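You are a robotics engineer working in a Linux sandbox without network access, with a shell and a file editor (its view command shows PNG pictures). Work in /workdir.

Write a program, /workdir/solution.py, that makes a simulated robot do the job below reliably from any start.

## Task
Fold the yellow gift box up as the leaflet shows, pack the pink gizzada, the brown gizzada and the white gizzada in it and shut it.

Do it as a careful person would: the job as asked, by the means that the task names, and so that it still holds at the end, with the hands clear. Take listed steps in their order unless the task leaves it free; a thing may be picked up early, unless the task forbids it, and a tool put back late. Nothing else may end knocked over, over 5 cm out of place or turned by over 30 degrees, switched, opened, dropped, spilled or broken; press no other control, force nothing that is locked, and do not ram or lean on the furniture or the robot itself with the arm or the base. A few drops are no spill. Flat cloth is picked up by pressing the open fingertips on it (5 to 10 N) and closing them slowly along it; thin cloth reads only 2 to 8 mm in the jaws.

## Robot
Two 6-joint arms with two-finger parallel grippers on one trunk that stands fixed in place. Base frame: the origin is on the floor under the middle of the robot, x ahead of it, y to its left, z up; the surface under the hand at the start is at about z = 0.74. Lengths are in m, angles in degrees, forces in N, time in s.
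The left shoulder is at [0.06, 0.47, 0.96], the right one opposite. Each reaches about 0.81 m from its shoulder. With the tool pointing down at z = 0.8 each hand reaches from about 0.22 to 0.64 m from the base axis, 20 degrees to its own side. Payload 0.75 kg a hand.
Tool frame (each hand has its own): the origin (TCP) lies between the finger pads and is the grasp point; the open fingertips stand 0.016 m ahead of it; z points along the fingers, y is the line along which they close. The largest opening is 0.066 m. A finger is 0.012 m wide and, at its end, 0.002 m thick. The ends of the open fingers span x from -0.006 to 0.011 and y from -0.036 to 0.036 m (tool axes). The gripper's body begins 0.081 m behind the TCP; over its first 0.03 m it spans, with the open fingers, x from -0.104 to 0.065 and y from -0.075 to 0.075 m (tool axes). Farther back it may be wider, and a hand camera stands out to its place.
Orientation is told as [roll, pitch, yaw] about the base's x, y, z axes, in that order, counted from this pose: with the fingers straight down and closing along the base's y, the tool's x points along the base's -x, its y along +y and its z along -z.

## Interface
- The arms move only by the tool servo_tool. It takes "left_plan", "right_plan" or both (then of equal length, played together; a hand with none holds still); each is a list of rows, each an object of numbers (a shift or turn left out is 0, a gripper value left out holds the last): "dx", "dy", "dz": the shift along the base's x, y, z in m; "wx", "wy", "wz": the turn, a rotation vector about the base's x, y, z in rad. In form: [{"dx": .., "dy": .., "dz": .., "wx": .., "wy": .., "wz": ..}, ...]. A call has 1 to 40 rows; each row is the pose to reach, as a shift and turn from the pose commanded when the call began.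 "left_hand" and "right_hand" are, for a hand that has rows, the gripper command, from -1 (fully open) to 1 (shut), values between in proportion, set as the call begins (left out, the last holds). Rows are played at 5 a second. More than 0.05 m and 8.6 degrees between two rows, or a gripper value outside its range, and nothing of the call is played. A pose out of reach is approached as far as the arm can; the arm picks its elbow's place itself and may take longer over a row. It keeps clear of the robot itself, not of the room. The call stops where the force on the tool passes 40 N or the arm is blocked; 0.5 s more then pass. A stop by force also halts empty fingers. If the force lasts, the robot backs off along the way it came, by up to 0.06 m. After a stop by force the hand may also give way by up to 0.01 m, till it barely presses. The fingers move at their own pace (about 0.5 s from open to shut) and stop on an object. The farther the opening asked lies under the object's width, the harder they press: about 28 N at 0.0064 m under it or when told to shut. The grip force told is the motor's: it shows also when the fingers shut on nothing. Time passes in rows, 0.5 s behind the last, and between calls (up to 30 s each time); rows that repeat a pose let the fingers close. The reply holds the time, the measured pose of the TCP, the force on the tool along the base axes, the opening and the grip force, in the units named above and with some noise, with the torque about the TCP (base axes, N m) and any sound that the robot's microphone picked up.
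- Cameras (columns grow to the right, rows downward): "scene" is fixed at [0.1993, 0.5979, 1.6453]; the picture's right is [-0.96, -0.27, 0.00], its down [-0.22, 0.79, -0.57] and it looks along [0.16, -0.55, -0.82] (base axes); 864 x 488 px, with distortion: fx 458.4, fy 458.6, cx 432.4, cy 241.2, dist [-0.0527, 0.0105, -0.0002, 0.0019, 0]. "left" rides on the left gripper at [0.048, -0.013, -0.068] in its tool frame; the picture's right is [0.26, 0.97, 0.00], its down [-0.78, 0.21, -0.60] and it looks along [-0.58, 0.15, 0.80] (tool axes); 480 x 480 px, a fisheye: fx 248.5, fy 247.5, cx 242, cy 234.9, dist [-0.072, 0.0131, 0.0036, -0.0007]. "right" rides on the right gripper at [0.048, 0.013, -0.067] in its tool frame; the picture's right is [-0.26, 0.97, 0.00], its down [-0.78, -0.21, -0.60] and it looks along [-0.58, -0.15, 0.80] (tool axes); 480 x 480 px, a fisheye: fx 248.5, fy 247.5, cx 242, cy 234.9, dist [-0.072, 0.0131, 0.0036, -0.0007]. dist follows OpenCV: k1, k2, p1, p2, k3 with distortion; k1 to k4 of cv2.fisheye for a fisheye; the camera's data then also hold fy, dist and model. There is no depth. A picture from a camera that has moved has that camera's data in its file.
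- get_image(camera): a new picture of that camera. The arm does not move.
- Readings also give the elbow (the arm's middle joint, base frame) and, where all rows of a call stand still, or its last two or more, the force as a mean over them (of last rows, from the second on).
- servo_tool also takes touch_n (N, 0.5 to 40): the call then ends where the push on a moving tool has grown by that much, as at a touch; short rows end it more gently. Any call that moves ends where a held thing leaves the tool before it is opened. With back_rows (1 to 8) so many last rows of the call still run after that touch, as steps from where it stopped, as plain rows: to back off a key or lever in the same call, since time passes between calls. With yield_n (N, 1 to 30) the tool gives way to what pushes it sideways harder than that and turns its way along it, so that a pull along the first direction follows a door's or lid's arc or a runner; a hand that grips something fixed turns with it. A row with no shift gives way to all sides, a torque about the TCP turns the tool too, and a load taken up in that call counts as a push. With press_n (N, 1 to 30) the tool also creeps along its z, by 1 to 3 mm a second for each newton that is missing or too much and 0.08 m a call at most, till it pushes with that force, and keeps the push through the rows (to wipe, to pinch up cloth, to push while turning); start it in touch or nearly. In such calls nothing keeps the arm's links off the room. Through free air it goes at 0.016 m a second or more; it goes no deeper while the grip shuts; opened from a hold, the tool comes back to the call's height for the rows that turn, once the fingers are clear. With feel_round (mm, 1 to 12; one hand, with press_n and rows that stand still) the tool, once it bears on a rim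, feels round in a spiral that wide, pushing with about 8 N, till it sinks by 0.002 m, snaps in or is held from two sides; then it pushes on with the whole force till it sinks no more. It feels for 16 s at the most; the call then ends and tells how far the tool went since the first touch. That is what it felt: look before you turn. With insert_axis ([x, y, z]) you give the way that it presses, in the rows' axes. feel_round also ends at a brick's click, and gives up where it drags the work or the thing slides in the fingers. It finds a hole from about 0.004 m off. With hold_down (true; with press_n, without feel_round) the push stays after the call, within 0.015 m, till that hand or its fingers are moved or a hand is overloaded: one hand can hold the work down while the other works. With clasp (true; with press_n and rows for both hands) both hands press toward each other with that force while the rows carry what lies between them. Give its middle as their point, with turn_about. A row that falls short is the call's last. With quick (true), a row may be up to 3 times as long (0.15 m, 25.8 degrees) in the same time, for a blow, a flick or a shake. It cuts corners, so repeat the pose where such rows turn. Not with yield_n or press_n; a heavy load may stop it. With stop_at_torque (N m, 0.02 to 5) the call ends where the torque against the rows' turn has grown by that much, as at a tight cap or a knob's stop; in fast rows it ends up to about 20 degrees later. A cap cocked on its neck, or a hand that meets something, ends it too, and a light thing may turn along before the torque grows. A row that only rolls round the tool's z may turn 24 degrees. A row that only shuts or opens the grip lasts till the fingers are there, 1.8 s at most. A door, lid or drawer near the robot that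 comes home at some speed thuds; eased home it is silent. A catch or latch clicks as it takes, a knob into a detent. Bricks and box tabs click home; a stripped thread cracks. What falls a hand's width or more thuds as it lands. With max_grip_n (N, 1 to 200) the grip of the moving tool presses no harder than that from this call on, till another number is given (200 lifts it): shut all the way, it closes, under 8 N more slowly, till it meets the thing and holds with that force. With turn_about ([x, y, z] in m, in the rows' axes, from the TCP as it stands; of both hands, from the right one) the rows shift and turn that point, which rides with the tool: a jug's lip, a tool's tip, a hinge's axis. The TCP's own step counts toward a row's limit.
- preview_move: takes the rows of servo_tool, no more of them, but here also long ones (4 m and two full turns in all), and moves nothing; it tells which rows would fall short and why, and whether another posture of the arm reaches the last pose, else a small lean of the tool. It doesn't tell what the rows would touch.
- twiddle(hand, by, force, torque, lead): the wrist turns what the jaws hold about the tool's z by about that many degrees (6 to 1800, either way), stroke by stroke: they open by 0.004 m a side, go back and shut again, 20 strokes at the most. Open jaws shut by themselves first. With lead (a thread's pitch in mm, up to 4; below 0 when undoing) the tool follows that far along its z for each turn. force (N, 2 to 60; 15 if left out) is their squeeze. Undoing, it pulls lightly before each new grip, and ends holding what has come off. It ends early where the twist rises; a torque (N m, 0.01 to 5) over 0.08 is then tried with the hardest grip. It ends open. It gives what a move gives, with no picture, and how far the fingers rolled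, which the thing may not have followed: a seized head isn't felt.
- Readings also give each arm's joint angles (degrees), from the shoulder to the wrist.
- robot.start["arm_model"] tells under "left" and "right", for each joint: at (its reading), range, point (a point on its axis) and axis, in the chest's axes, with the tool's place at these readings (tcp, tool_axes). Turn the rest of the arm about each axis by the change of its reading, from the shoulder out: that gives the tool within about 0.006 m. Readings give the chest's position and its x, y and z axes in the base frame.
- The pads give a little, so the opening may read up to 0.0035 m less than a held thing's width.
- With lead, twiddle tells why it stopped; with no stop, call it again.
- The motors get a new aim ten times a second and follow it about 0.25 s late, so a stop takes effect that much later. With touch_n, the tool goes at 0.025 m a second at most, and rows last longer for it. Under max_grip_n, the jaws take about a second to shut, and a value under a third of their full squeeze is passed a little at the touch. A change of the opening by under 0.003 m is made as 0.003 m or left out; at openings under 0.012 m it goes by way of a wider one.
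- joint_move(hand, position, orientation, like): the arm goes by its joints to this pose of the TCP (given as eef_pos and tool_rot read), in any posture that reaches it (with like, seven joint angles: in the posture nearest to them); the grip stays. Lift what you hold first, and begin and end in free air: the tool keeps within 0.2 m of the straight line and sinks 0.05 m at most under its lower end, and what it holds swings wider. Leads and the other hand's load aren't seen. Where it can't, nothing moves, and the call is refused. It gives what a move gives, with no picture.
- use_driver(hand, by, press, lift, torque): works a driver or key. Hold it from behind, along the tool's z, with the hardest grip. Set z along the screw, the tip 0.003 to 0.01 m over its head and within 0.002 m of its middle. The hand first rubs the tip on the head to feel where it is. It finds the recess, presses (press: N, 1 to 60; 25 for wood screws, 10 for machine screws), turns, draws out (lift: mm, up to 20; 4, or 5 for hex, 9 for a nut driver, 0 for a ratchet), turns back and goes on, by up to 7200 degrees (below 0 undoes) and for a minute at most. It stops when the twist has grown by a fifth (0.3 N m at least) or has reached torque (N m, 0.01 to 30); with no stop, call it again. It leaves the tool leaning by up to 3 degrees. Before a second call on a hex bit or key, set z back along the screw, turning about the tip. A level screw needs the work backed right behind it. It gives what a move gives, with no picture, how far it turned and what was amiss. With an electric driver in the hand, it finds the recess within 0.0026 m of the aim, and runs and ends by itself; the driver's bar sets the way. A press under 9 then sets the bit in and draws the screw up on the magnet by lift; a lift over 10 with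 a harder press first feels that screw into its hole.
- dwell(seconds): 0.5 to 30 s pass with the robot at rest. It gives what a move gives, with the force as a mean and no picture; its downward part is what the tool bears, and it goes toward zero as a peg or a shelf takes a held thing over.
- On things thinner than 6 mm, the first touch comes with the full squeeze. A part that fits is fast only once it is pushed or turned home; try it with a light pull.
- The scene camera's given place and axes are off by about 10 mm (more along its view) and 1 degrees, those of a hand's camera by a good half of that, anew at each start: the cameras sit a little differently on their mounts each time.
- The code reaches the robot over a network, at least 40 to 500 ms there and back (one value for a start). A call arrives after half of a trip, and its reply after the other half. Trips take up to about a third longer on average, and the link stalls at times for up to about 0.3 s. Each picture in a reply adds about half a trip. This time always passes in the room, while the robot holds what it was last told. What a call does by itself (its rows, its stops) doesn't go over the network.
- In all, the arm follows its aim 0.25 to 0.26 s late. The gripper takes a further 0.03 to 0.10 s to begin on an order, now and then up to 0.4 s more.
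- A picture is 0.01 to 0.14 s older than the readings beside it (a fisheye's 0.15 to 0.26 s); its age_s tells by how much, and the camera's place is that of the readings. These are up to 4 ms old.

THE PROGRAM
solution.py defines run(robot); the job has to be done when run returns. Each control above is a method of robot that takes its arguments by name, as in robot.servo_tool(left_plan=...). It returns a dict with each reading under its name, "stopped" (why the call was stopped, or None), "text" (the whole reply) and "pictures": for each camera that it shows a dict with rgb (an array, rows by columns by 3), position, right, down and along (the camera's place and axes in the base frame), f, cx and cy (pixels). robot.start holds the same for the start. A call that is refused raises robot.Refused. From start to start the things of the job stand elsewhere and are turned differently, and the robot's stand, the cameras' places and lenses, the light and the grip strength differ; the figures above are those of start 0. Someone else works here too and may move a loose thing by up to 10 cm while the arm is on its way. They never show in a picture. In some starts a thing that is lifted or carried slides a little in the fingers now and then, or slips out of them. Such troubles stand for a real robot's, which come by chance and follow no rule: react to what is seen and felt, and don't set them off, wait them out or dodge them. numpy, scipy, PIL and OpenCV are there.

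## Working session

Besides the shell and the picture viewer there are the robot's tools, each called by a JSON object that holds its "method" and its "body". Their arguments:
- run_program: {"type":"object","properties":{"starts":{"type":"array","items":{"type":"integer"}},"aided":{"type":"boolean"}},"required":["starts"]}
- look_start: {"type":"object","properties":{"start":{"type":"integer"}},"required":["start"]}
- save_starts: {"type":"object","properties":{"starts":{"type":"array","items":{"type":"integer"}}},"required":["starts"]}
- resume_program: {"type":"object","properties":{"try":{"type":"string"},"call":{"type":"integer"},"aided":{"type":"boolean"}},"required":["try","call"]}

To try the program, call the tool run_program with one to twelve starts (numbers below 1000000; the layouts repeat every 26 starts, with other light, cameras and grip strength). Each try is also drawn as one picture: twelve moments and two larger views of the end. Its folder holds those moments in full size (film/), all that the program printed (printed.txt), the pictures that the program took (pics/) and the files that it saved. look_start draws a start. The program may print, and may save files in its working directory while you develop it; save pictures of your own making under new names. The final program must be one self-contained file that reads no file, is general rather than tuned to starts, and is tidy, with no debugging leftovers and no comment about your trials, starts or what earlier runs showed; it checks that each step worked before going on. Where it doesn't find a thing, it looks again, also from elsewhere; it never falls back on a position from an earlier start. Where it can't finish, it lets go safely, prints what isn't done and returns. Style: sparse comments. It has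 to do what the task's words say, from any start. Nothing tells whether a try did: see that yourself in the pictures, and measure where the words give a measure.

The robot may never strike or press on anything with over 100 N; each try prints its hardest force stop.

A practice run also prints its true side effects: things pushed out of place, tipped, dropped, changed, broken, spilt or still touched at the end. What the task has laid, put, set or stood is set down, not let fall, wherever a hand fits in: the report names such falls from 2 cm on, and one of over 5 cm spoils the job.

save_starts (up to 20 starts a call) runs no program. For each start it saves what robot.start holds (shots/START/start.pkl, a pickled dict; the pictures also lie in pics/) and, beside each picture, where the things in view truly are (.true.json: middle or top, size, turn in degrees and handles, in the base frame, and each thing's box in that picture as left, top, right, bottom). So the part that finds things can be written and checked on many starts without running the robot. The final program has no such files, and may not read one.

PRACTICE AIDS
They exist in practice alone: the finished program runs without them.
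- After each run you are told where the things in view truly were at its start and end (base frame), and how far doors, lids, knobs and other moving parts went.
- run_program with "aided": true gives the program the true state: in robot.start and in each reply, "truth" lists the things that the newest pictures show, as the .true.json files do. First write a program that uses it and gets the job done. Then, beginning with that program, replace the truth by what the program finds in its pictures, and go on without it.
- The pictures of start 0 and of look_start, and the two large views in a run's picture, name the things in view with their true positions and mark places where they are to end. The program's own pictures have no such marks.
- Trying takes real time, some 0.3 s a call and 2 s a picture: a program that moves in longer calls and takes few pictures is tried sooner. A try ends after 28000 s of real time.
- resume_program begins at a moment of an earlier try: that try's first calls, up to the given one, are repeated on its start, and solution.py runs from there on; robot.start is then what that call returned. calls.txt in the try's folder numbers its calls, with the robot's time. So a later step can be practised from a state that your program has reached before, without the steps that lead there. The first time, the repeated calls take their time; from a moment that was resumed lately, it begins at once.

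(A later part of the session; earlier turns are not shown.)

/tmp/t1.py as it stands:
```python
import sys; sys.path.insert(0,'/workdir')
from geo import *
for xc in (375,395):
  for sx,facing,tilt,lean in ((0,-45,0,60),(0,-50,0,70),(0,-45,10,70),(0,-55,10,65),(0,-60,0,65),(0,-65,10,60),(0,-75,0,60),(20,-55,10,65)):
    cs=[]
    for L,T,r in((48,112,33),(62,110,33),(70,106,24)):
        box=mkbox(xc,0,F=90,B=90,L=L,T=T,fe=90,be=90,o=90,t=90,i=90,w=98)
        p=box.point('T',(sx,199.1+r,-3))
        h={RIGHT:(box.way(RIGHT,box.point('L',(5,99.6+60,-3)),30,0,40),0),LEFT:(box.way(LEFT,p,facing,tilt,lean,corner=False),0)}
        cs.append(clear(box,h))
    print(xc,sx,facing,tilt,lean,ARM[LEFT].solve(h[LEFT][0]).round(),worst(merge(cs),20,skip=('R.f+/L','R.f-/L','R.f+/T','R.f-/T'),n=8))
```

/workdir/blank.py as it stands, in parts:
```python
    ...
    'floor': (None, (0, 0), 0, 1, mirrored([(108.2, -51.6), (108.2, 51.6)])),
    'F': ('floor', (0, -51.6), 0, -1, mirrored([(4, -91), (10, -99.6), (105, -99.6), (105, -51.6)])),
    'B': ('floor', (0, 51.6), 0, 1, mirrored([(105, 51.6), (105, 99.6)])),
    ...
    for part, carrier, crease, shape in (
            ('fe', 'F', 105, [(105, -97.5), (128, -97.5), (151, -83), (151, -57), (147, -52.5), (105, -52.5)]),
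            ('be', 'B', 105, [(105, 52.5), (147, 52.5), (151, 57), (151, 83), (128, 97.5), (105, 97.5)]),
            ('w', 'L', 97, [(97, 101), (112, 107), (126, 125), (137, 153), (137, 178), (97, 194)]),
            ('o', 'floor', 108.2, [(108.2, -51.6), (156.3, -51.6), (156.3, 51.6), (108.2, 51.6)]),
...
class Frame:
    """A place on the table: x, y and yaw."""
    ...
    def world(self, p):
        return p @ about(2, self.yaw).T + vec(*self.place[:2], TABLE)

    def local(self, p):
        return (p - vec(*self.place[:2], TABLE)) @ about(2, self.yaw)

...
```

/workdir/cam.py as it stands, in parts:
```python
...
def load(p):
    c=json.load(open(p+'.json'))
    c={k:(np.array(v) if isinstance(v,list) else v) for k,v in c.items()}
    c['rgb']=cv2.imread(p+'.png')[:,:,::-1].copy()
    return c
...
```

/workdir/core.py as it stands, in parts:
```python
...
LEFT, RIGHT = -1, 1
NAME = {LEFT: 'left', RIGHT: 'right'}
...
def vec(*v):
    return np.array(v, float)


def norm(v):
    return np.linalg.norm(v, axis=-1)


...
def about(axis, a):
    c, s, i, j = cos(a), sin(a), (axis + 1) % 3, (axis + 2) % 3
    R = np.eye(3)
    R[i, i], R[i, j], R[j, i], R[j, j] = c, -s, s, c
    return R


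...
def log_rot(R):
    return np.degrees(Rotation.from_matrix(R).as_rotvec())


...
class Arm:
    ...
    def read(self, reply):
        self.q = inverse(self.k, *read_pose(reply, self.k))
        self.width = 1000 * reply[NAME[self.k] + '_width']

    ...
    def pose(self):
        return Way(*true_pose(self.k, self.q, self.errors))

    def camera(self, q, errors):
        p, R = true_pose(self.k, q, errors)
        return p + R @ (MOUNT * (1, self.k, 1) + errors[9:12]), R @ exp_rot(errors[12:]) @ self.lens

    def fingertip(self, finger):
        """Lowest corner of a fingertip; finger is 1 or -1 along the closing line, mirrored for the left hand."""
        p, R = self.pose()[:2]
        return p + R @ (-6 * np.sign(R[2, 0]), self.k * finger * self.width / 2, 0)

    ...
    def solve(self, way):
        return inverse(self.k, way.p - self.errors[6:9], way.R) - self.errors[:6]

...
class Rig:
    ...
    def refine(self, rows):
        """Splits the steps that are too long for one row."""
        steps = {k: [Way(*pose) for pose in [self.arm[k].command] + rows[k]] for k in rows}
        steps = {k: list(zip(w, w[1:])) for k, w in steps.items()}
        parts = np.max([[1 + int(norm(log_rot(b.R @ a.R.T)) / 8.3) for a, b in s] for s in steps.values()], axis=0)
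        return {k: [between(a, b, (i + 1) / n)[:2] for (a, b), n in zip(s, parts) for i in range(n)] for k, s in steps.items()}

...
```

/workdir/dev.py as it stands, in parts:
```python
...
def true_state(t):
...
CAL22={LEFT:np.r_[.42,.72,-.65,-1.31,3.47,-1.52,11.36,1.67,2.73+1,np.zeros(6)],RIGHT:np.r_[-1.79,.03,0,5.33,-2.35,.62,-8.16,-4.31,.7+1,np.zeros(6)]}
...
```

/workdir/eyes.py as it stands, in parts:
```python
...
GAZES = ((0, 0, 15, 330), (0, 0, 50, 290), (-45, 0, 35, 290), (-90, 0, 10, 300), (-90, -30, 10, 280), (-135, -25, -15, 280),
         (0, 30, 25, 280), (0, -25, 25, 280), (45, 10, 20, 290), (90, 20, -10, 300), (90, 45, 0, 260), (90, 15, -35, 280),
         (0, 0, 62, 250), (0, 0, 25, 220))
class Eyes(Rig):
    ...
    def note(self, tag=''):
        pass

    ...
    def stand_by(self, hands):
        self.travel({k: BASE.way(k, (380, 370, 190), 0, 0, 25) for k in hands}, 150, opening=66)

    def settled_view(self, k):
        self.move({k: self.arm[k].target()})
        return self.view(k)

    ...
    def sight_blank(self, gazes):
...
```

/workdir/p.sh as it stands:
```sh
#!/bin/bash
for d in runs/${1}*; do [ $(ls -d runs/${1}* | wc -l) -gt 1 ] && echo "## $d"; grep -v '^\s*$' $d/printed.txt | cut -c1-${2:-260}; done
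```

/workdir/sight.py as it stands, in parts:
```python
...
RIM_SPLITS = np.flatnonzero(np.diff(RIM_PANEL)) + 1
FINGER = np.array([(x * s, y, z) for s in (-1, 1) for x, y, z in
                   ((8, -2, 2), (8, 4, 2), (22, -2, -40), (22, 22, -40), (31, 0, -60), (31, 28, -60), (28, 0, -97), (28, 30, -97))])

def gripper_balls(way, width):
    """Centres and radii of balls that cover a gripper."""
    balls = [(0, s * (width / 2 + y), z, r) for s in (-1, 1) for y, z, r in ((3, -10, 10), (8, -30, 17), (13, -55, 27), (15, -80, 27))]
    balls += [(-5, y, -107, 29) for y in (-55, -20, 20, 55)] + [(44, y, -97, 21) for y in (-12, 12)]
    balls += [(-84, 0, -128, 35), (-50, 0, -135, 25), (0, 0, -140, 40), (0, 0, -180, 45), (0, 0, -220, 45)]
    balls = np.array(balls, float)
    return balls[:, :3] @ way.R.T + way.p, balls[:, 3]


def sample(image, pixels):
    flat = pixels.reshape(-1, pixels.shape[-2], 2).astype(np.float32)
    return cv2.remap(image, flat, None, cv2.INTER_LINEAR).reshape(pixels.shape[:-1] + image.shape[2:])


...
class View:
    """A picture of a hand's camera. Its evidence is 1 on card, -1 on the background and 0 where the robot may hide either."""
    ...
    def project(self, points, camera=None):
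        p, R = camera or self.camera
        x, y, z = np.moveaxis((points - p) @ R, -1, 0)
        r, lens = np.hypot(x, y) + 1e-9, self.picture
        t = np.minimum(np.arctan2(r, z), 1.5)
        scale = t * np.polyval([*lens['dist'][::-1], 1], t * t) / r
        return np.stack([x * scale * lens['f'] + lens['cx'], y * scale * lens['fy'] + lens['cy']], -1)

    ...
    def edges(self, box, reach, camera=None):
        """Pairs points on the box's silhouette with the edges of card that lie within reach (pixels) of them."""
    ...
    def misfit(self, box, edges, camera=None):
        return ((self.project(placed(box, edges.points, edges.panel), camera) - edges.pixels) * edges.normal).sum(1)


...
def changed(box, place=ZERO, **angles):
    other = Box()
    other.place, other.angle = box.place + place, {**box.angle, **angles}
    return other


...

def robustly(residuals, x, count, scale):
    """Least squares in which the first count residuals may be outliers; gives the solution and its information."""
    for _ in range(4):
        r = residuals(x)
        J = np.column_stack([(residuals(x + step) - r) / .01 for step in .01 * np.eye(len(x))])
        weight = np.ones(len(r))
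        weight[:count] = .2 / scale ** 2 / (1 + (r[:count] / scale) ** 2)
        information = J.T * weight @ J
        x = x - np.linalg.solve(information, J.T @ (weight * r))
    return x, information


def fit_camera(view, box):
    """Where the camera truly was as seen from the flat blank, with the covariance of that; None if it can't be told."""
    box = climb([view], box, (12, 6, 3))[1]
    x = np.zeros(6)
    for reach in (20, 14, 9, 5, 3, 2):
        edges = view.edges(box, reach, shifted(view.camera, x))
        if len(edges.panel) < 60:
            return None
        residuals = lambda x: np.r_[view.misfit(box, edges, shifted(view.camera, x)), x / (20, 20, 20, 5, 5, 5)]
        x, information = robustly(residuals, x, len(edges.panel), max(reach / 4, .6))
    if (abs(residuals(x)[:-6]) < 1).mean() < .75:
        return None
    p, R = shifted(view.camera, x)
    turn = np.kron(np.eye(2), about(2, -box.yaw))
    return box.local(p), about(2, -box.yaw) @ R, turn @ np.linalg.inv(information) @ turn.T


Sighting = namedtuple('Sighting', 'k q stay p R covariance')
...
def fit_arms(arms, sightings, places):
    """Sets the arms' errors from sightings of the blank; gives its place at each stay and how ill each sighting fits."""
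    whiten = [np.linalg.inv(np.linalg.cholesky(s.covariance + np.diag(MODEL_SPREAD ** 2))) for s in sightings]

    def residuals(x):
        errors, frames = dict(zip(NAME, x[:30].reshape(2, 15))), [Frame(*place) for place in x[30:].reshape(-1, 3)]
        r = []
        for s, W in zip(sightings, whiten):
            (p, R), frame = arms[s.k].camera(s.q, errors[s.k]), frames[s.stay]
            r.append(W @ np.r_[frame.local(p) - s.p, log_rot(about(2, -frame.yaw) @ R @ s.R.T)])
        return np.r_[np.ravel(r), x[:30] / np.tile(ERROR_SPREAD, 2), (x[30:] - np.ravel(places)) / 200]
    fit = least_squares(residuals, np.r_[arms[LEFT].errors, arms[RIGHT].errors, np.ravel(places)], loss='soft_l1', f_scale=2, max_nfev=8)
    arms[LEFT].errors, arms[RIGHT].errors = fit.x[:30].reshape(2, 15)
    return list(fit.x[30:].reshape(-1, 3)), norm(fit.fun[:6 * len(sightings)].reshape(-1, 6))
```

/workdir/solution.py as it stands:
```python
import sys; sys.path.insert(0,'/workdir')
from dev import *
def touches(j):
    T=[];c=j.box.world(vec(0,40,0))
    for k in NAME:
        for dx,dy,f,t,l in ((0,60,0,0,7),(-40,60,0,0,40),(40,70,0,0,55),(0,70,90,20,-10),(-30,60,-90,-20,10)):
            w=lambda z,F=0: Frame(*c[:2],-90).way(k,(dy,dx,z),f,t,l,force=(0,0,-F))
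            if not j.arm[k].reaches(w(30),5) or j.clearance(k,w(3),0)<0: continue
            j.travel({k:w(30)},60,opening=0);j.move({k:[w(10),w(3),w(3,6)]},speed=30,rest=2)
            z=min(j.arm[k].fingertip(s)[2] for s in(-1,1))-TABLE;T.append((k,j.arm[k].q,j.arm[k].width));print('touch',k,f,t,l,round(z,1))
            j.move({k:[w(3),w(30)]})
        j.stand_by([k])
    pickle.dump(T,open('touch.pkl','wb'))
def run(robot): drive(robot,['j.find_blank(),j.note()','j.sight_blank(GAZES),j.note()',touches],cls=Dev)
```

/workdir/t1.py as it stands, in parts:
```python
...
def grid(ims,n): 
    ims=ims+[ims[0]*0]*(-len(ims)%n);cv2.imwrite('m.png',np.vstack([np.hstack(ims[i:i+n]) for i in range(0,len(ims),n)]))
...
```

{"method": "run_program", "body": {"starts": [22], "aided": true}}

```text
start 22: the program ran to its end; ended at 239 s after 131 calls; force stops 0; side effects: none; picture: runs/061_start22/film.png
truly, at the start (base frame, m): yellow gift box middle [0.337, -0.035, 0.741], turned -88.0 degrees; pink gizzada middle [0.285, 0.345, 0.749], turned -114.0 degrees; yellow gift box inside top [0.341, -0.035, 0.743], turned -88.0 degrees; brown gizzada middle [0.434, 0.212, 0.749], turned -131.0 degrees; white gizzada middle [0.42, -0.29, 0.749], turned 139.0 degrees; yellow gift box right outer wall middle [0.341, -0.167, 0.741], turned to -0.0 degrees (shut 90.0, open 0.0); yellow gift box right front ear middle [0.267, -0.165, 0.741], turned to -0.0 degrees (shut 90.0, open 0.0); yellow gift box right wall top middle [0.342, -0.195, 0.741], turned to 0.0 degrees (shut 90.0, open 0.0); yellow gift box left inner wall middle [0.33, 0.151, 0.741], turned to 0.0 degrees (shut 90.0, open 0.0); yellow gift box right inner wall middle [0.343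, -0.221, 0.741], turned to 0.0 degrees (shut 90.0, open 0.0); yellow gift box left wall top middle [0.331, 0.125, 0.741], turned to 0.0 degrees (shut 90.0, open 0.0); yellow gift box right back ear middle [0.415, -0.159, 0.741], turned to 0.0 degrees (shut 90.0, open 0.0); yellow gift box front wall middle [0.261, -0.038, 0.741], turned to 0.0 degrees (shut 90.0, open 0.0); yellow gift box left back ear middle [0.406, 0.095, 0.741], turned to 0.0 degrees (shut 90.0, open 0.0); yellow gift box left outer wall middle [0.332, 0.098, 0.741], turned to -0.0 degrees (shut 90.0, open 0.0); yellow gift box back wall middle [0.412, -0.032, 0.741], turned to -0.0 degrees (shut 90.0, open 0.0)
truly, at the end (base frame, m): yellow gift box middle [0.337, -0.037, 0.741], turned -88.0 degrees; pink gizzada middle [0.285, 0.345, 0.749], turned -114.0 degrees; yellow gift box inside top [0.341, -0.037, 0.743], turned -88.0 degrees; brown gizzada middle [0.434, 0.212, 0.749], turned -131.0 degrees; white gizzada middle [0.42, -0.29, 0.749], turned 139.0 degrees; yellow gift box right inner wall middle [0.344, -0.223, 0.742], turned to -0.0 degrees (shut 90.0, open 0.0); yellow gift box right wall top middle [0.343, -0.196, 0.742], turned to -0.0 degrees (shut 90.0, open 0.0); yellow gift box right outer wall middle [0.342, -0.169, 0.742], turned to 0.0 degrees (shut 90.0, open 0.0); yellow gift box right back ear middle [0.416, -0.161, 0.742], turned to 0.0 degrees (shut 90.0, open 0.0); yellow gift box left inner wall middle [0.33, 0.15, 0.742], turned to -0.0 degrees (shut 90.0, open 0.0); yellow gift box right front ear middle [0.268, -0.166, 0.742], turned to 0.0 degrees (shut 90.0, open 0.0); yellow gift box left wall top middle [0.331, 0.123, 0.742], turned to -0.0 degrees (shut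 90.0, open 0.0); yellow gift box right lid wing middle [0.492, -0.145, 0.742], turned to 0.0 degrees (shut 90.0, open 0.0); yellow gift box left outer wall middle [0.332, 0.096, 0.742], turned to 0.0 degrees (shut 90.0, open 0.0); yellow gift box left back ear middle [0.407, 0.093, 0.742], turned to 0.0 degrees (shut 90.0, open 0.0); yellow gift box left front ear middle [0.259, 0.087, 0.742], turned to 0.0 degrees (shut 90.0, open 0.0)
truly, parts that move: yellow gift box right outer wall turns from 90 (shut) to 0 (open) degrees: -0 at the start, -0 to -0 on the way, 0 at the end; yellow gift box right front ear turns from 90 (shut) to 0 (open) degrees: -0 at the start, -0 to -0 on the way, 0 at the end; yellow gift box right wall top turns from 90 (shut) to 0 (open) degrees: 0 at the start, 0 to 0 on the way, -0 at the end; yellow gift box left inner wall turns from 90 (shut) to 0 (open) degrees: 0 at the start, 0 to 0 on the way, -0 at the end; yellow gift box right inner wall turns from 90 (shut) to 0 (open) degrees: 0 at the start, 0 to 0 on the way, -0 at the end; yellow gift box left wall top turns from 90 (shut) to 0 (open) degrees: 0 at the start, 0 to 0 on the way, -0 at the end; yellow gift box right back ear turns from 90 (shut) to 0 (open) degrees: 0 at the start, 0 to 0 on the way, 0 at the end; yellow gift box front wall turns from 90 (shut) to 0 (open) degrees: 0 at the start, 0 to 0 on the way, 0 at the end
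```

```bash
cd /workdir; ./p.sh 061 | grep -v "~"
```

```text
7  | l [-206   58  244] e[0 0 1] w66 g0 | r [ 83  57 242] e[ 1 -1  0] w66 g0 | pink [-407.  -57.    9.] | brown [-274.   92.    9.] | white [228.  78.   9.] | box d[-27.2  -5.4] 2.1 
== done j.find_blank(),j.note() call 7 t 7.1
[13.4 12.4 15.2 14.2 14.4 13.9 14.1 16.3 17.9 14.8 16.5 20.   9.4 11.   9.1 15.9 17.8 18.2 21.2 15.3 23.9 12.1  9.6  9.5  8.3 13.2 19.4  9.7] [array([ 0.3,  1.4, -2.3, -1. ,  2.6, -0.8,  0.8, -1. , -0.2, -0.1,  0.3,  0.9,  0.7,  0.2,  0.6]), array([-2.9,  0.5,
99  | l [-432   56  196] e[-1 -2  1] w66 g0 | r [318  20 192] e[-2  1  0] w66 g0 | box d[-25.8  -3.2] -1.3 
== done j.sight_blank(GAZES),j.note() call 99 t 159.3
touch -1 0 0 7 2.0
touch -1 0 0 40 3.3
touch -1 0 0 55 1.4
touch -1 90 20 -10 3.6
touch -1 -90 -20 10 3.9
touch 1 0 0 7 -4.8
touch 1 0 0 40 -3.0
touch 1 0 0 55 -4.3
touch 1 90 20 -10 -3.1
touch 1 -90 -20 10 -4.2
== done touches call 131 t 238.8
```

```bash
cd /workdir && python3 - <<'E'
s=open('sight.py').read()
a=s.index('def robustly');b=s.index('def fit_camera')
s=s[:a]+'''def robustly(residuals, x, count, scale, trust=.2, rounds=4):
    """Least squares in which the first count residuals may be outliers; gives the solution and its information."""
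    for _ in range(rounds):
        r = residuals(x)
        J = np.column_stack([(residuals(x + step) - r) / .01 for step in .01 * np.eye(len(x))])
        weight = np.ones(len(r))
        weight[:count] = trust / scale ** 2 / (1 + (r[:count] / scale) ** 2)
        information = J.T * weight @ J
        x = x - np.linalg.solve(information, J.T @ (weight * r))
    return x, information


'''+s[b:]
a=s.index("    fit = least_squares(residuals, np.r_[arms")
s=s[:a]+'''    x, count = np.r_[arms[LEFT].errors, arms[RIGHT].errors, np.ravel(places)], 6 * len(sightings)
    for scale in (100, 10, 3):
        x = robustly(residuals, x, count, scale, scale ** 2, 2)[0]
    arms[LEFT].errors, arms[RIGHT].errors = x[:30].reshape(2, 15)
    return list(x[30:].reshape(-1, 3)), norm(residuals(x)[:count].reshape(-1, 6))
'''
open('sight.py','w').write(s)
E
cat > t2.py <<'E'
import glob,sys
from t1 import *
from dev import true_state
def views(run):
    out=[]
    for f in sorted(glob.glob(f'runs/{run}*/view*.pkl')):
        d=pickle.load(open(f,'rb'));v=View(d['picture'],d['arms'],d['k']);v.d=d;out.append(v)
    return out
def tz(arms,T):
    o=[]
    for k,q,w in T:
        a=arms[k];a.q=q;a.width=w;o.append(min(a.fingertip(s)[2] for s in(-1,1))-TABLE)
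    return np.array(o)
if __name__=='__main__':
  for run in sys.argv[1:]:
    V=views(run)[2:];S=[]
    for v in V:
        f=fit_camera(v,v.d['box'])
        if f: S.append(Sighting(v.k,v.q,0,*f))
    arms=V[0].d['arms'];t=time.time()
    pl,m=fit_arms(arms,S,[V[0].d['box'].place]);print(run,len(S),len(V),time.time()-t,pl[0]-true_state(V[0].d['truth'])[0]);print(m)
    for a in arms.values(): print(a.errors)
    T=pickle.load(open(glob.glob(f'runs/{run}*/touch.pkl')[0],'rb'));print('touch',tz(arms,T))
    fr=Frame(*pl[0]);E=[]
    for s in S:
        p,R=arms[s.k].camera(s.q,arms[s.k].errors);E.append(np.r_[fr.local(p)-s.p,10*log_rot(about(2,-fr.yaw)@R@s.R.T),np.sqrt(np.diag(s.covariance))*[1,1,1,10,10,10]])
    E=np.array(E);print('rms',np.sqrt((E**2).mean(0)))
    pickle.dump((S,arms,pl,T),open(f'cal_{run}.pkl','wb'))
E
python3 t2.py 061
```

```text
061 28 28 0.7464625835418701 [-0.6  6.9  1.1]
[1.6 1.1 1.9 3.8 1.2 1.  1.8 1.6 1.2 0.7 1.5 2.1 0.7 1.3 0.8 1.1 1.3 1.6 1.  1.  2.  1.3 1.5 1.1 1.6 1.8 1.8 3.2]
[-0.9  0.5 -0.2 -1.1  3.4 -1.7  0.1  2.2  2.4  5.9 -1.7 -3.6  0.  -0.2  0.1]
[-0.6  0.1 -0.   5.3 -2.4  0.4 -0.1 -2.2  1.6 -6.3 -5.3 15.  -0.2 -0.   0. ]
touch [3.1 4.2 3.6 2.9 3.2 3.5 4.4 3.1 6.  4.7]
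rms [1.2 0.8 0.7 1.5 1.5 1.3 1.2 1.3 0.9 2.3 2.1 1.6]
```

```bash
cd /workdir && cat > t3.py <<'E'
from t2 import *
from dev import CAL22
import copy
S,arms,pl,T=pickle.load(open('cal_061.pkl','rb'))
a2=copy.deepcopy(arms)
for k in NAME: a2[k].errors=CAL22[k]
print(tz(a2,T))
V=views('061')[2:];box=changed(V[0].d['box']);box.place=pl[0]
# outline residuals per segment with free cameras, finger overlay
R={}
for v,s in zip(V,S):
    c=(box.world(s.p),about(2,box.yaw)@s.R);e=v.edges(box,2,c);m=v.misfit(box,e,c)
    for p,r,pan in zip(e.points,m,e.panel):
        i=np.argmin(norm(RIM[:,:2]-p[:2])+1e3*(RIM_PANEL!=pan));d=RIM_DIRECTION[i].round(2);R.setdefault((list(PANELS)[pan],float(d[0]),float(d[1])),[]).append(r*norm(box.world(p)-c[0])/248)
print(' '.join(f'{k[0]}({k[1]},{k[2]}):{np.median(v):.1f}/{len(v)}' for k,v in R.items() if len(v)>25))
ims=[]
for k in NAME:
    W=[v for v in V if v.k==k];im=np.max([v.rgb[...,0] for v in W],0);im=np.uint8(np.percentile([v.rgb[...,::-1] for v in W],75,axis=0))
    im=cv2.resize(im,None,fx=2,fy=2,interpolation=cv2.INTER_CUBIC)
    v=W[0];a=arms[k];a.q=v.q;c=a.camera(v.q,a.errors);p,Rr=a.pose()[:2]
    for s in(-1,1):
      for x in(-1,1):
        for pts,col in (([(6,33,0),(6,35,0)],(0,0,255)),([(6,33,0),(10,33,-30),(14,33,-60),(14,33,-80)],(0,255,0)),([(6,35,0),(10,45,-30),(14,55,-60)],(255,0,255))):
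            P=np.array(pts,float)*(x,s,1);Q=np.concatenate([np.linspace(a_,b_,8) for a_,b_ in zip(P,P[1:])])
            cv2.polylines(im,[np.int32((v.project(Q@Rr.T+p,c)*2+.5)*8)],False,col,1,cv2.LINE_AA,3)
            for u in v.project(P@Rr.T+p,c): cv2.circle(im,np.int32(u*2+.5),2,col,-1)
    ims.append(im[200:])
grid(ims,2)
E
python3 t3.py
```

```text
[4.  5.3 4.5 3.9 4.3 4.5 5.3 4.1 7.  5.7]
F(0.57,-0.82):1.5/57 F(1.0,0.0):-0.0/940 F(0.57,0.82):1.3/54 L(-1.0,0.0):-0.3/35 L(0.0,-1.0):-0.6/35 T(-0.92,0.39):-0.1/77 T(-1.0,0.0):0.0/748 T(-0.92,-0.39):0.1/74 T(-0.42,-0.91):-0.1/72 T(0.0,-1.0):-0.2/117 lfe(0.0,-1.0):-0.8/75 lfe(0.85,-0.53):0.6/89 lfe(1.0,0.0):0.5/89 lbe(-1.0,0.0):0.5/124 lbe(-0.85,-0.53):0.7/149 lbe(0.0,-1.0):-0.9/128 lw(-0.93,-0.37):-0.1/242 lw(0.0,-1.0):0.6/125 lw(0.37,-0.93):-0.7/168 lw(0.61,-0.79):0.2/136 lw(0.93,-0.37):0.7/33 lt(-1.0,0.0):-0.5/36 li(-1.0,-0.05):-0.1/204 li(1.0,-0.05):-0.1/113 rbe(0.0,1.0):-1.1/107 rbe(-0.85,0.53):0.7/163 rbe(-1.0,0.0):0.5/142 rw(0.93,0.37):0.9/47 rw(0.61,0.79):0.4/128 rw(0.37,0.93):-0.8/161 rw(0.0,1.0):0.7/104 rw(-0.93,0.37):-0.2/194 rt(-1.0,0.0):-0.3/41 ri(1.0,0.05):0.0/77 ri(0.0,1.0):-0.1/219 ri(-1.0,0.05):-0.0/188 T(0.0,1.0):-0.2/95 T(-0.42,0.91):-0.2/67 rfe(0.85,0.53):0.8/59 rfe(0.0,1.0):-0.7/55 li(0.0,-1.0):-0.1/262 rfe(1.0,0.0):0.4/59
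```

View /workdir/m.png

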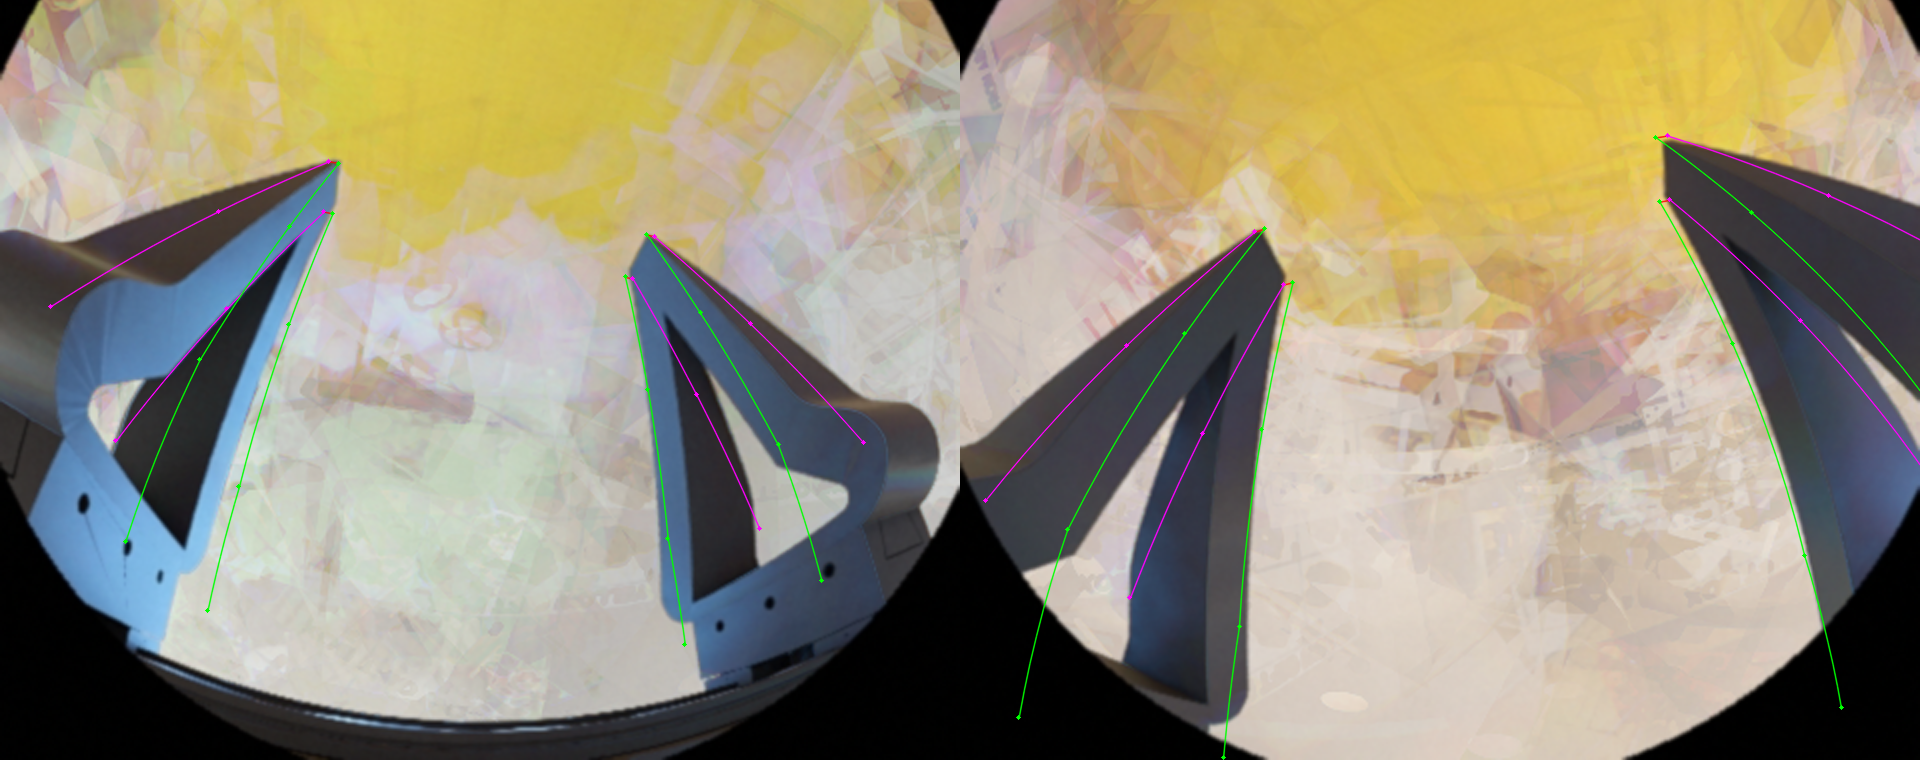

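```bash
cd /workdir && python3 - <<'E'
s=open('sight.py').read()
a=s.index('FINGER = ');b=s.index('def gripper_balls')
s=s[:a]+'''FINGER = vec((-8, -2, 2), (8, -2, 2), (8, 4, 2), (-17, -2, -100), (16, 13, -28), (32, 27, -56), (32, 29, -75), (22, 29, -100))


'''+s[b:]
open('sight.py','w').write(s)
s=open('blank.py').read()
s=s.replace("[(105, -97.5), (128, -97.5), (151, -83), (151, -57), (147, -52.5), (105, -52.5)]","[(105, -97), (127, -97), (152, -81.7), (152, -57), (147, -52.5), (105, -52.5)]")
s=s.replace("[(105, 52.5), (147, 52.5), (151, 57), (151, 83), (128, 97.5), (105, 97.5)]","[(105, 52.5), (147, 52.5), (152, 57), (152, 81.7), (127, 97), (105, 97)]")
s=s.replace("[(97, 101), (112, 107), (126, 125), (137, 153), (137, 178), (97, 194)]","[(97, 102), (112, 107.7), (126, 125), (136.4, 148), (136.4, 178.4), (97, 194)]")
s=s.replace("(4, -91), (10, -99.6)","(5, -90.5), (11.5, -99.6)")
open('blank.py','w').write(s)
s=open('eyes.py').read()
s=s.replace("(380, 370, 190), 0, 0, 25)","(370, 400, 210), 0, 0, 10)")
open('eyes.py','w').write(s)
s=open('solution.py').read()
s=s.replace("'j.sight_blank(GAZES),j.note()'","'j.sight_blank(GAZES),j.settled_view(LEFT),j.settled_view(RIGHT),j.note()'")
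open('solution.py','w').write(s)
E
python3 t2.py 061
```

```text
061 28 28 0.7765710353851318 [-0.4  7.   1.1]
[1.3 1.2 1.2 3.3 1.2 0.9 1.  1.6 1.  0.8 0.7 1.8 0.3 1.3 0.8 1.  1.4 1.1 0.6 0.6 1.9 1.3 1.4 1.1 0.9 1.8 1.1 3. ]
[-0.9  0.4 -0.2 -1.2  3.4 -1.7  0.1  2.1  1.7  5.8 -1.7 -3.6  0.  -0.2  0.1]
[-0.6 -0.   0.1  5.3 -2.4  0.4 -0.1 -2.1  1.5 -6.4 -5.3 15.7 -0.2 -0.   0. ]
touch [3.1 4.1 3.5 2.8 3.1 4.3 5.  3.8 6.7 5.4]
rms [0.6 0.7 0.5 1.1 1.1 0.8 1.  1.2 0.8 2.  1.9 1.5]
```

{"method": "run_program", "body": {"starts": [5,21,8], "aided": true}}

```text
start 5: the program ran to its end; ended at 241 s after 135 calls; force stops 0; side effects: none; picture: runs/062_start5/film.png
truly, at the start (base frame, m): yellow gift box middle [0.358, -0.045, 0.741], turned -96.0 degrees; pink gizzada middle [0.639, 0.155, 0.749], turned -47.0 degrees; yellow gift box inside top [0.362, -0.046, 0.743], turned -96.0 degrees; brown gizzada middle [0.51, 0.246, 0.749], turned -167.0 degrees; white gizzada middle [0.548, -0.268, 0.749], turned 155.0 degrees; yellow gift box left wall top middle [0.373, 0.114, 0.741], turned to 0.0 degrees (shut 90.0, open 0.0); yellow gift box left front ear middle [0.296, 0.088, 0.741], turned to -0.0 degrees (shut 90.0, open 0.0); yellow gift box left outer wall middle [0.371, 0.087, 0.741], turned to -0.0 degrees (shut 90.0, open 0.0); yellow gift box left inner wall middle [0.376, 0.14, 0.741], turned to 0.0 degrees (shut 90.0, open 0.0); yellow gift box right outer wall middle [0.345, -0.177, 0.741], turned to -0.0 degrees (shut 90.0, open 0.0); yellow gift box right front ear middle [0.272, -0.164, 0.741], turned to -0.0 degrees (shut 90.0, open 0.0); yellow gift box right wall top middle [0.343, -0.204, 0.741], turned to 0.0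 degrees (shut 90.0, open 0.0); yellow gift box right inner wall middle [0.34, -0.231, 0.741], turned to 0.0 degrees (shut 90.0, open 0.0); yellow gift box right back ear middle [0.42, -0.179, 0.741], turned to 0.0 degrees (shut 90.0, open 0.0); yellow gift box front wall middle [0.283, -0.038, 0.741], turned to 0.0 degrees (shut 90.0, open 0.0); yellow gift box left back ear middle [0.444, 0.074, 0.741], turned to 0.0 degrees (shut 90.0, open 0.0)
truly, at the end (base frame, m): yellow gift box middle [0.36, -0.048, 0.742], turned -96.0 degrees; pink gizzada middle [0.639, 0.155, 0.749], turned -47.0 degrees; yellow gift box inside top [0.364, -0.048, 0.743], turned -96.0 degrees; brown gizzada middle [0.51, 0.246, 0.749], turned -167.0 degrees; white gizzada middle [0.548, -0.268, 0.749], turned 155.0 degrees; yellow gift box right inner wall middle [0.342, -0.233, 0.742], turned to -0.0 degrees (shut 90.0, open 0.0); yellow gift box right wall top middle [0.344, -0.207, 0.742], turned to -0.0 degrees (shut 90.0, open 0.0); yellow gift box right back ear middle [0.421, -0.182, 0.742], turned to 0.0 degrees (shut 90.0, open 0.0); yellow gift box right outer wall middle [0.347, -0.18, 0.742], turned to 0.0 degrees (shut 90.0, open 0.0); yellow gift box right lid wing middle [0.499, -0.176, 0.742], turned to 0.0 degrees (shut 90.0, open 0.0); yellow gift box left inner wall middle [0.378, 0.138, 0.742], turned to -0.0 degrees (shut 90.0, open 0.0); yellow gift box right front ear middle [0.274, -0.167, 0.742], turned to 0.0 degrees (shut 90.0, open 0.0); yellow gift box left wall top middle [0.375, 0.111, 0.742], turned to -0.0 degrees (shut 90.0, open 0.0); yellow gift box left outer wall middle [0.373, 0.084, 0.742], turned to 0.0 degrees (shut 90.0, open 0.0); yellow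 gift box left front ear middle [0.298, 0.086, 0.742], turned to 0.0 degrees (shut 90.0, open 0.0); yellow gift box left back ear middle [0.446, 0.071, 0.742], turned to 0.0 degrees (shut 90.0, open 0.0)
truly, parts that move: yellow gift box left wall top turns from 90 (shut) to 0 (open) degrees: 0 at the start, 0 to 0 on the way, -0 at the end; yellow gift box left front ear turns from 90 (shut) to 0 (open) degrees: -0 at the start, -0 to -0 on the way, 0 at the end; yellow gift box left outer wall turns from 90 (shut) to 0 (open) degrees: -0 at the start, -0 to -0 on the way, 0 at the end; yellow gift box left inner wall turns from 90 (shut) to 0 (open) degrees: 0 at the start, 0 to 0 on the way, -0 at the end; yellow gift box right outer wall turns from 90 (shut) to 0 (open) degrees: -0 at the start, -0 to -0 on the way, 0 at the end; yellow gift box right front ear turns from 90 (shut) to 0 (open) degrees: -0 at the start, -0 to -0 on the way, 0 at the end; yellow gift box right wall top turns from 90 (shut) to 0 (open) degrees: 0 at the start, 0 to 0 on the way, -0 at the end; yellow gift box right inner wall turns from 90 (shut) to 0 (open) degrees: 0 at the start, 0 to 0 on the way, -0 at the end

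start 21: the program ran to its end; ended at 100 s after 53 calls; force stops 0; side effects: none; picture: runs/062_start21/film.png
truly, at the start (base frame, m): yellow gift box middle [0.378, -0.095, 0.741], turned -87.0 degrees; pink gizzada middle [0.375, 0.251, 0.749], turned 79.0 degrees; yellow gift box inside top [0.382, -0.094, 0.743], turned -87.0 degrees; brown gizzada middle [0.685, 0.206, 0.749], turned 29.0 degrees; white gizzada middle [0.511, -0.288, 0.749], turned 88.0 degrees; yellow gift box right outer wall middle [0.385, -0.227, 0.741], turned to -0.0 degrees (shut 90.0, open 0.0); yellow gift box right wall top middle [0.387, -0.254, 0.741], turned to 0.0 degrees (shut 90.0, open 0.0); yellow gift box right back ear middle [0.459, -0.218, 0.741], turned to 0.0 degrees (shut 90.0, open 0.0); yellow gift box right front ear middle [0.311, -0.225, 0.741], turned to -0.0 degrees (shut 90.0, open 0.0); yellow gift box back wall middle [0.454, -0.091, 0.741], turned to -0.0 degrees (shut 90.0, open 0.0); yellow gift box left inner wall middle [0.369, 0.091, 0.741], turned to 0.0 degrees (shut 90.0, open 0.0); yellow gift box front wall middle [0.303, -0.099, 0.741], turned to 0.0 degrees (shut 90.0, open 0.0); yellow gift box left wall top middle [0.37, 0.065, 0.741], turned to 0.0 degrees (shut 90.0, open 0.0); yellow gift box right inner wall middle [0.388, -0.281, 0.741], turned to 0.0 degrees (shut 90.0, open 0.0); yellow gift box left outer wall middle [0.372, 0.038, 0.741], turned to -0.0 degrees (shut 90.0, open 0.0); yellow gift box left front ear middle [0.298, 0.028, 0.741], turned to -0.0 degrees (shut 90.0, open 0.0)
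truly, at the end (base frame, m): yellow gift box middle [0.378, -0.095, 0.741], turned -87.0 degrees; pink gizzada middle [0.375, 0.251, 0.749], turned 79.0 degrees; yellow gift box inside top [0.382, -0.094, 0.743], turned -87.0 degrees; brown gizzada middle [0.685, 0.206, 0.749], turned 29.0 degrees; white gizzada middle [0.511, -0.288, 0.749], turned 88.0 degrees; yellow gift box back wall middle [0.454, -0.091, 0.741], turned to -0.0 degrees (shut 90.0, open 0.0); yellow gift box left back ear middle [0.446, 0.036, 0.741], turned to 0.0 degrees (shut 90.0, open 0.0); yellow gift box left outer wall middle [0.372, 0.038, 0.741], turned to -0.0 degrees (shut 90.0, open 0.0); yellow gift box lid middle [0.528, -0.087, 0.741], turned to -0.0 degrees (shut 90.0, open 0.0); yellow gift box left lid wing middle [0.523, 0.027, 0.741], turned to 0.0 degrees (shut 90.0, open 0.0); yellow gift box left wall top middle [0.37, 0.065, 0.741], turned to 0.0 degrees (shut 90.0, open 0.0); yellow gift box left inner wall middle [0.369, 0.091, 0.741], turned to 0.0 degrees (shut 90.0, open 0.0); yellow gift box front wall middle [0.303, -0.099, 0.741], turned to 0.0 degrees (shut 90.0, open 0.0); yellow gift box left front ear middle [0.298, 0.028, 0.741], turned to -0.0 degrees (shut 90.0, open 0.0); yellow gift box tuck flap middle [0.598, -0.084, 0.741], turned to 0.0 degrees (shut 90.0, open 0.0); yellow gift box right back ear middle [0.459, -0.218, 0.741], turned to 0.0 degrees (shut 90.0, open 0.0)
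truly, parts that move: yellow gift box right outer wall turns from 90 (shut) to 0 (open) degrees: -0 at the start, -0 to -0 on the way, -0 at the end; yellow gift box right wall top turns from 90 (shut) to 0 (open) degrees: 0 at the start, 0 to 0 on the way, 0 at the end; yellow gift box right back ear turns from 90 (shut) to 0 (open) degrees: 0 at the start, 0 to 0 on the way, 0 at the end; yellow gift box right front ear turns from 90 (shut) to 0 (open) degrees: -0 at the start, -0 to -0 on the way, -0 at the end; yellow gift box back wall turns from 90 (shut) to 0 (open) degrees: -0 at the start, -0 to -0 on the way, -0 at the end; yellow gift box left inner wall turns from 90 (shut) to 0 (open) degrees: 0 at the start, 0 to 0 on the way, 0 at the end; yellow gift box front wall turns from 90 (shut) to 0 (open) degrees: 0 at the start, 0 to 0 on the way, 0 at the end; yellow gift box left wall top turns from 90 (shut) to 0 (open) degrees: 0 at the start, 0 to 0 on the way, 0 at the end

start 8: the program ran to its end; ended at 246 s after 132 calls; force stops 0; side effects: none; picture: runs/062_start8/film.png
truly, at the start (base frame, m): yellow gift box middle [0.291, -0.113, 0.741], turned -93.0 degrees; pink gizzada middle [0.278, 0.245, 0.749], turned -2.0 degrees; yellow gift box inside top [0.295, -0.113, 0.743], turned -93.0 degrees; brown gizzada middle [0.441, 0.219, 0.749], turned 52.0 degrees; white gizzada middle [0.411, -0.407, 0.749], turned 18.0 degrees; yellow gift box left inner wall middle [0.301, 0.073, 0.741], turned to 0.0 degrees (shut 90.0, open 0.0); yellow gift box left wall top middle [0.3, 0.046, 0.741], turned to 0.0 degrees (shut 90.0, open 0.0); yellow gift box left outer wall middle [0.298, 0.019, 0.741], turned to -0.0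 degrees (shut 90.0, open 0.0); yellow gift box left back ear middle [0.372, 0.009, 0.741], turned to 0.0 degrees (shut 90.0, open 0.0); yellow gift box left front ear middle [0.224, 0.018, 0.741], turned to -0.0 degrees (shut 90.0, open 0.0); yellow gift box left lid wing middle [0.448, -0.008, 0.741], turned to 0.0 degrees (shut 90.0, open 0.0); yellow gift box right back ear middle [0.358, -0.244, 0.741], turned to 0.0 degrees (shut 90.0, open 0.0); yellow gift box right outer wall middle [0.283, -0.245, 0.741], turned to -0.0 degrees (shut 90.0, open 0.0); yellow gift box right wall top middle [0.282, -0.273, 0.741], turned to 0.0 degrees (shut 90.0, open 0.0); yellow gift box right inner wall middle [0.28, -0.299, 0.741], turned to 0.0 degrees (shut 90.0, open 0.0); yellow gift box right lid wing middle [0.435, -0.236, 0.741], turned to 0.0 degrees (shut 90.0, open 0.0)
truly, at the end (base frame, m): yellow gift box middle [0.291, -0.115, 0.742], turned -93.0 degrees; pink gizzada middle [0.278, 0.245, 0.749], turned -2.0 degrees; yellow gift box inside top [0.295, -0.115, 0.743], turned -93.0 degrees; brown gizzada middle [0.441, 0.219, 0.749], turned 52.0 degrees; white gizzada middle [0.411, -0.407, 0.749], turned 18.0 degrees; yellow gift box right back ear middle [0.358, -0.246, 0.742], turned to 0.0 degrees (shut 90.0, open 0.0); yellow gift box right inner wall middle [0.281, -0.301, 0.742], turned to -0.0 degrees (shut 90.0, open 0.0); yellow gift box right lid wing middle [0.435, -0.237, 0.742], turned to 0.0 degrees (shut 90.0, open 0.0); yellow gift box right wall top middle [0.282, -0.274, 0.742], turned to -0.0 degrees (shut 90.0, open 0.0); yellow gift box right outer wall middle [0.284, -0.247, 0.742], turned to 0.0 degrees (shut 90.0, open 0.0);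 yellow gift box right front ear middle [0.21, -0.237, 0.742], turned to 0.0 degrees (shut 90.0, open 0.0); yellow gift box lid middle [0.441, -0.123, 0.742], turned to 0.0 degrees (shut 90.0, open 0.0); yellow gift box back wall middle [0.367, -0.119, 0.741], turned to 0.0 degrees (shut 90.0, open 0.0); yellow gift box tuck flap middle [0.511, -0.127, 0.742], turned to -0.0 degrees (shut 90.0, open 0.0); yellow gift box left inner wall middle [0.302, 0.072, 0.742], turned to -0.0 degrees (shut 90.0, open 0.0); yellow gift box front wall middle [0.216, -0.11, 0.742], turned to 0.0 degrees (shut 90.0, open 0.0)
truly, parts that move: yellow gift box left inner wall turns from 90 (shut) to 0 (open) degrees: 0 at the start, 0 to 0 on the way, -0 at the end; yellow gift box left wall top turns from 90 (shut) to 0 (open) degrees: 0 at the start, 0 to 0 on the way, -0 at the end; yellow gift box left outer wall turns from 90 (shut) to 0 (open) degrees: -0 at the start, -0 to -0 on the way, 0 at the end; yellow gift box left back ear turns from 90 (shut) to 0 (open) degrees: 0 at the start, 0 to 0 on the way, 0 at the end; yellow gift box left front ear turns from 90 (shut) to 0 (open) degrees: -0 at the start, -0 to -0 on the way, 0 at the end; yellow gift box left lid wing turns from 90 (shut) to 0 (open) degrees: 0 at the start, 0 to 0 on the way, 0 at the end; yellow gift box right back ear turns from 90 (shut) to 0 (open) degrees: 0 at the start, 0 to 0 on the way, 0 at the end; yellow gift box right outer wall turns from 90 (shut) to 0 (open) degrees: -0 at the start, -0 to -0 on the way, 0 at the end
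```

```bash
cd /workdir; ./p.sh 062 | grep -v "~" | grep -v "^touch\|^\[\|==" | cut -c1-200; python3 t2.py 062_start5 062_start21 062_start8
```

```text
## runs/062_start21
7  | l [-241   32  242] e[-1 -2  0] w66 g0 | r [ 48  10 243] e[0 0 0] w66 g0 | pink [-348.7   18.2    9. ] | brown [-277.9  323.4    9. ] | white [199.8 108.7   9. ] | box d[-3.8 -7.3] -1.9 
 s.send(rows,options)
  File "/workdir/dev.py", line 77, in send
    def send(s,rows,options): Job.play(s,rows,options)
  File "/workdir/core.py", line 257, in play
    self.take(self.robot.servo_tool(**options))
  File "/workdir/dev.py", line 11, in f
    r=getattr(s.r,name)(**kw);s.n+=1;s.truth=r.get('truth',s.truth)
Refused: row 1 steps farther than a row can; nothing moved
52 exc | l [-55  57 118] e[404   4 -94] w66 g0 | r [268 -11 212] e[ 2 -2  1] w66 g0 | box d[-3.8 -7.3] -1.8 
## runs/062_start5
7  | l [-197   22  243] e[0 1 0] w66 g0 | r [ 91  47 243] e[0 1 0] w66 g0 | pink [-227.5  258.9    9. ] | brown [-307.3  122.7    9. ] | white [201.7 203.6   9. ] | box d[-4.4 -4.4] -0.7 
103  | l [-409    3  211] e[ 2 -1 -1] w66 g0 | r [313  73 212] e[ 2  0 -1] w66 g0 | box d[-1.2 -0.1] 0.3 
## runs/062_start8
7  | l [-258   91  242] e[1 0 0] w66 g0 | r [ 28 123 240] e[ 0  2 -2] w66 g0 | pink [-346.7  -40.5    9. ] | brown [-337.9  124.4    9. ] | white [287.9 160.    9. ] | box d[8.2 9.7] 2.7 
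103  | l [-481   81  210] e[ 1 -1 -2] w66 g0 | r [242 124 213] e[1 0 0] w66 g0 | box d[ 1.5 -4.6] -0.1 
062_start5 30 30 0.815340518951416 [ 0.3 -1.2 -0.3]
[0.9 1.3 1.1 1.9 1.4 1.5 1.6 1.2 0.8 1.4 1.7 1.2 1.2 1.2 1.2 1.  1.1 1.5 0.7 0.9 0.9 1.2 1.4 0.5 1.5 1.3 0.8 0.6 2.3 1.2]
[ 0.9  0.1 -1.  -0.7 -0.1 -0.6 -0.8  1.7 -3.   1.7 -1.7  2.5  0.4  0.2  0. ]
[-0.8 -0.1  0.   2.1  0.6 -1.5  0.8 -1.7  0.1 -8.8 -7.4  8.4 -0.5 -0.1 -0.1]
touch [3.6 3.9 4.6 3.4 3.3 1.8 2.5 3.  1.7 2.1]
rms [0.7 0.7 0.6 1.1 1.1 0.7 1.1 1.  0.9 1.6 1.8 1.3]
062_start21 14 14 0.3689234256744385 [3.6 0.4 0.2]
[0.9 0.3 1.4 0.5 1.7 1.  1.4 1.2 1.2 1.3 0.8 0.9 0.7 1. ]
[-0.  -0.1 -0.1 -0.1 -0.6  1.1  0.  -0.  -0.3  2.1 -3.  -5.2 -0.3 -0.2 -0. ]
[0. 0. 0. 0. 0. 0. 0. 0. 0. 0. 0. 0. 0. 0. 0.]Traceback (most recent call last):
  File "/workdir/t2.py", line 23, in <module>
    T=pickle.load(open(glob.glob(f'runs/{run}*/touch.pkl')[0],'rb'));print('touch',tz(arms,T))
                       ~~~~~~~~~~~~~~~~~~~~~~~~~~~~~~~~~~~^^^
IndexError: list index out of range
```

```bash
cd /workdir && tail -4 runs/062_start21/calls.txt | cut -c1-200; ls runs/062_start21/view* | tail -2; python3 - <<'E'
import pickle,glob
from dev import *
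d=pickle.load(open(sorted(glob.glob('runs/062_start21/view*'))[-1],'rb'))
s=pickle.load(open('shots/21/start.pkl','rb'))
class R: start=s;n=0;truth=None
class D(Dry):
    def send(s,rows,options):
        for k in rows:
            P=[s.arm[k].command]+rows[k]
            print([round(norm(b[0]-b[1]@TIP-a[0]+a[1]@TIP)) for a,b in zip(P,P[1:])],[round(norm(log_rot(b[1]@a[1].T))) for a,b in zip(P,P[1:])])
        super().send(rows,options)
j=D(R());j.arm=d['arms'];j.box=d['box'];print(j.arm[LEFT].q,j.arm[LEFT].goal,j.arm[LEFT].droop)
j.stand_by([LEFT])
E
```

```text
49 94.5 s get_image
50 97.2 s servo_tool
51 98.4 s servo_tool
52 98.8 s get_image
runs/062_start21/view049.pkl
runs/062_start21/view052.pkl
[ 48.1  50.5  49.1  18.3  62.7 -48. ] [ 47.9  50.3  49.3  18.6  62.6 -48.1] [ 0.   0.   0.1 -0.  -0.1  0. ]
[53, 32, 29, 29, 29, 29, 29, 30, 29, 29, 29, 29, 29, 29, 29] [2, 2, 1, 1, 1, 1, 1, 1, 1, 1, 1, 1, 1, 1, 1]
```

```bash
cd /workdir && python3 - <<'E'
s=open('core.py').read()
s=s.replace("""        parts = np.max([[1 + int(norm(log_rot(b.R @ a.R.T)) / 8.3) for a, b in s] for s in steps.values()], axis=0)""","""        parts = np.max([[1 + int(max(norm(log_rot(b.R @ a.R.T)) / 8.3, norm(b.p - a.p) / 46)) for a, b in s]
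                        for s in steps.values()], axis=0)""")
open('core.py','w').write(s)
E
cat > t4.py <<'E'
from t2 import *
import warnings;warnings.simplefilter('ignore')
def load(run):
    out=[]
    S,arms,pl,T=pickle.load(open(f'cal_{run}.pkl','rb'))
    for f in sorted(glob.glob(f'runs/{run}*/view*.pkl')):
        d=pickle.load(open(f,'rb'))
        for k in NAME: d['arms'][k].errors=arms[k].errors
        v=View(d['picture'],d['arms'],d['k']);v.d=d;out.append(v)
    b=Box();b.place=pl[0]
    return out,b
if __name__=='__main__':
  ims=[]
  for run in sys.argv[1:]:
    V,b=load(run)
    for z in (0,15):
        X,Y=np.mgrid[850:100:-1.5,600:-600:-1.5];P=np.stack([X,Y,0*X+740+z],-1);L=[]
        for v in V:
            uv=v.project(P);c=sample(v.rgb,uv);ok=(sample(v.open.astype(np.float32),uv)>.99)&(norm(P-v.camera[0])<2.3*(v.camera[0][2]-740));c[~ok]=np.nan;L.append(c)
        im=np.uint8(np.nan_to_num(np.nanmedian(L,0)))[:,:,::-1].copy();ims.append(im)
  grid(ims,2)
E
python3 t2.py 062_start8; python3 t4.py 061 062_start5 062_start8
```

```text
062_start8 30 30 0.7351851463317871 [4.7 1.2 0.2]
[0.9 0.5 1.  0.7 0.6 0.8 0.7 0.7 0.6 0.8 0.5 1.2 0.3 0.7 1.3 1.1 0.6 1.5 0.6 0.9 1.2 1.  1.  1.  2.  0.5 0.7 0.6 1.5 1.5]
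[-0.4  0.3 -0.2  0.3 -0.5  2.2  0.2  0.6  0.9 -4.  -1.2  4.2 -0.  -0.1 -0.1]
[ 0.  -0.1 -0.2  1.2 -1.8  2.9 -0.2 -0.6 -0.4 -1.9 -2.   4.1  0.2 -0.4  0.2]
touch [3.  3.4 3.6 2.9 3.4 2.3 2.6 3.4 2.6]
rms [0.5 0.5 0.6 0.8 1.  0.5 1.3 1.1 1.1 1.8 2.1 1.3]
```

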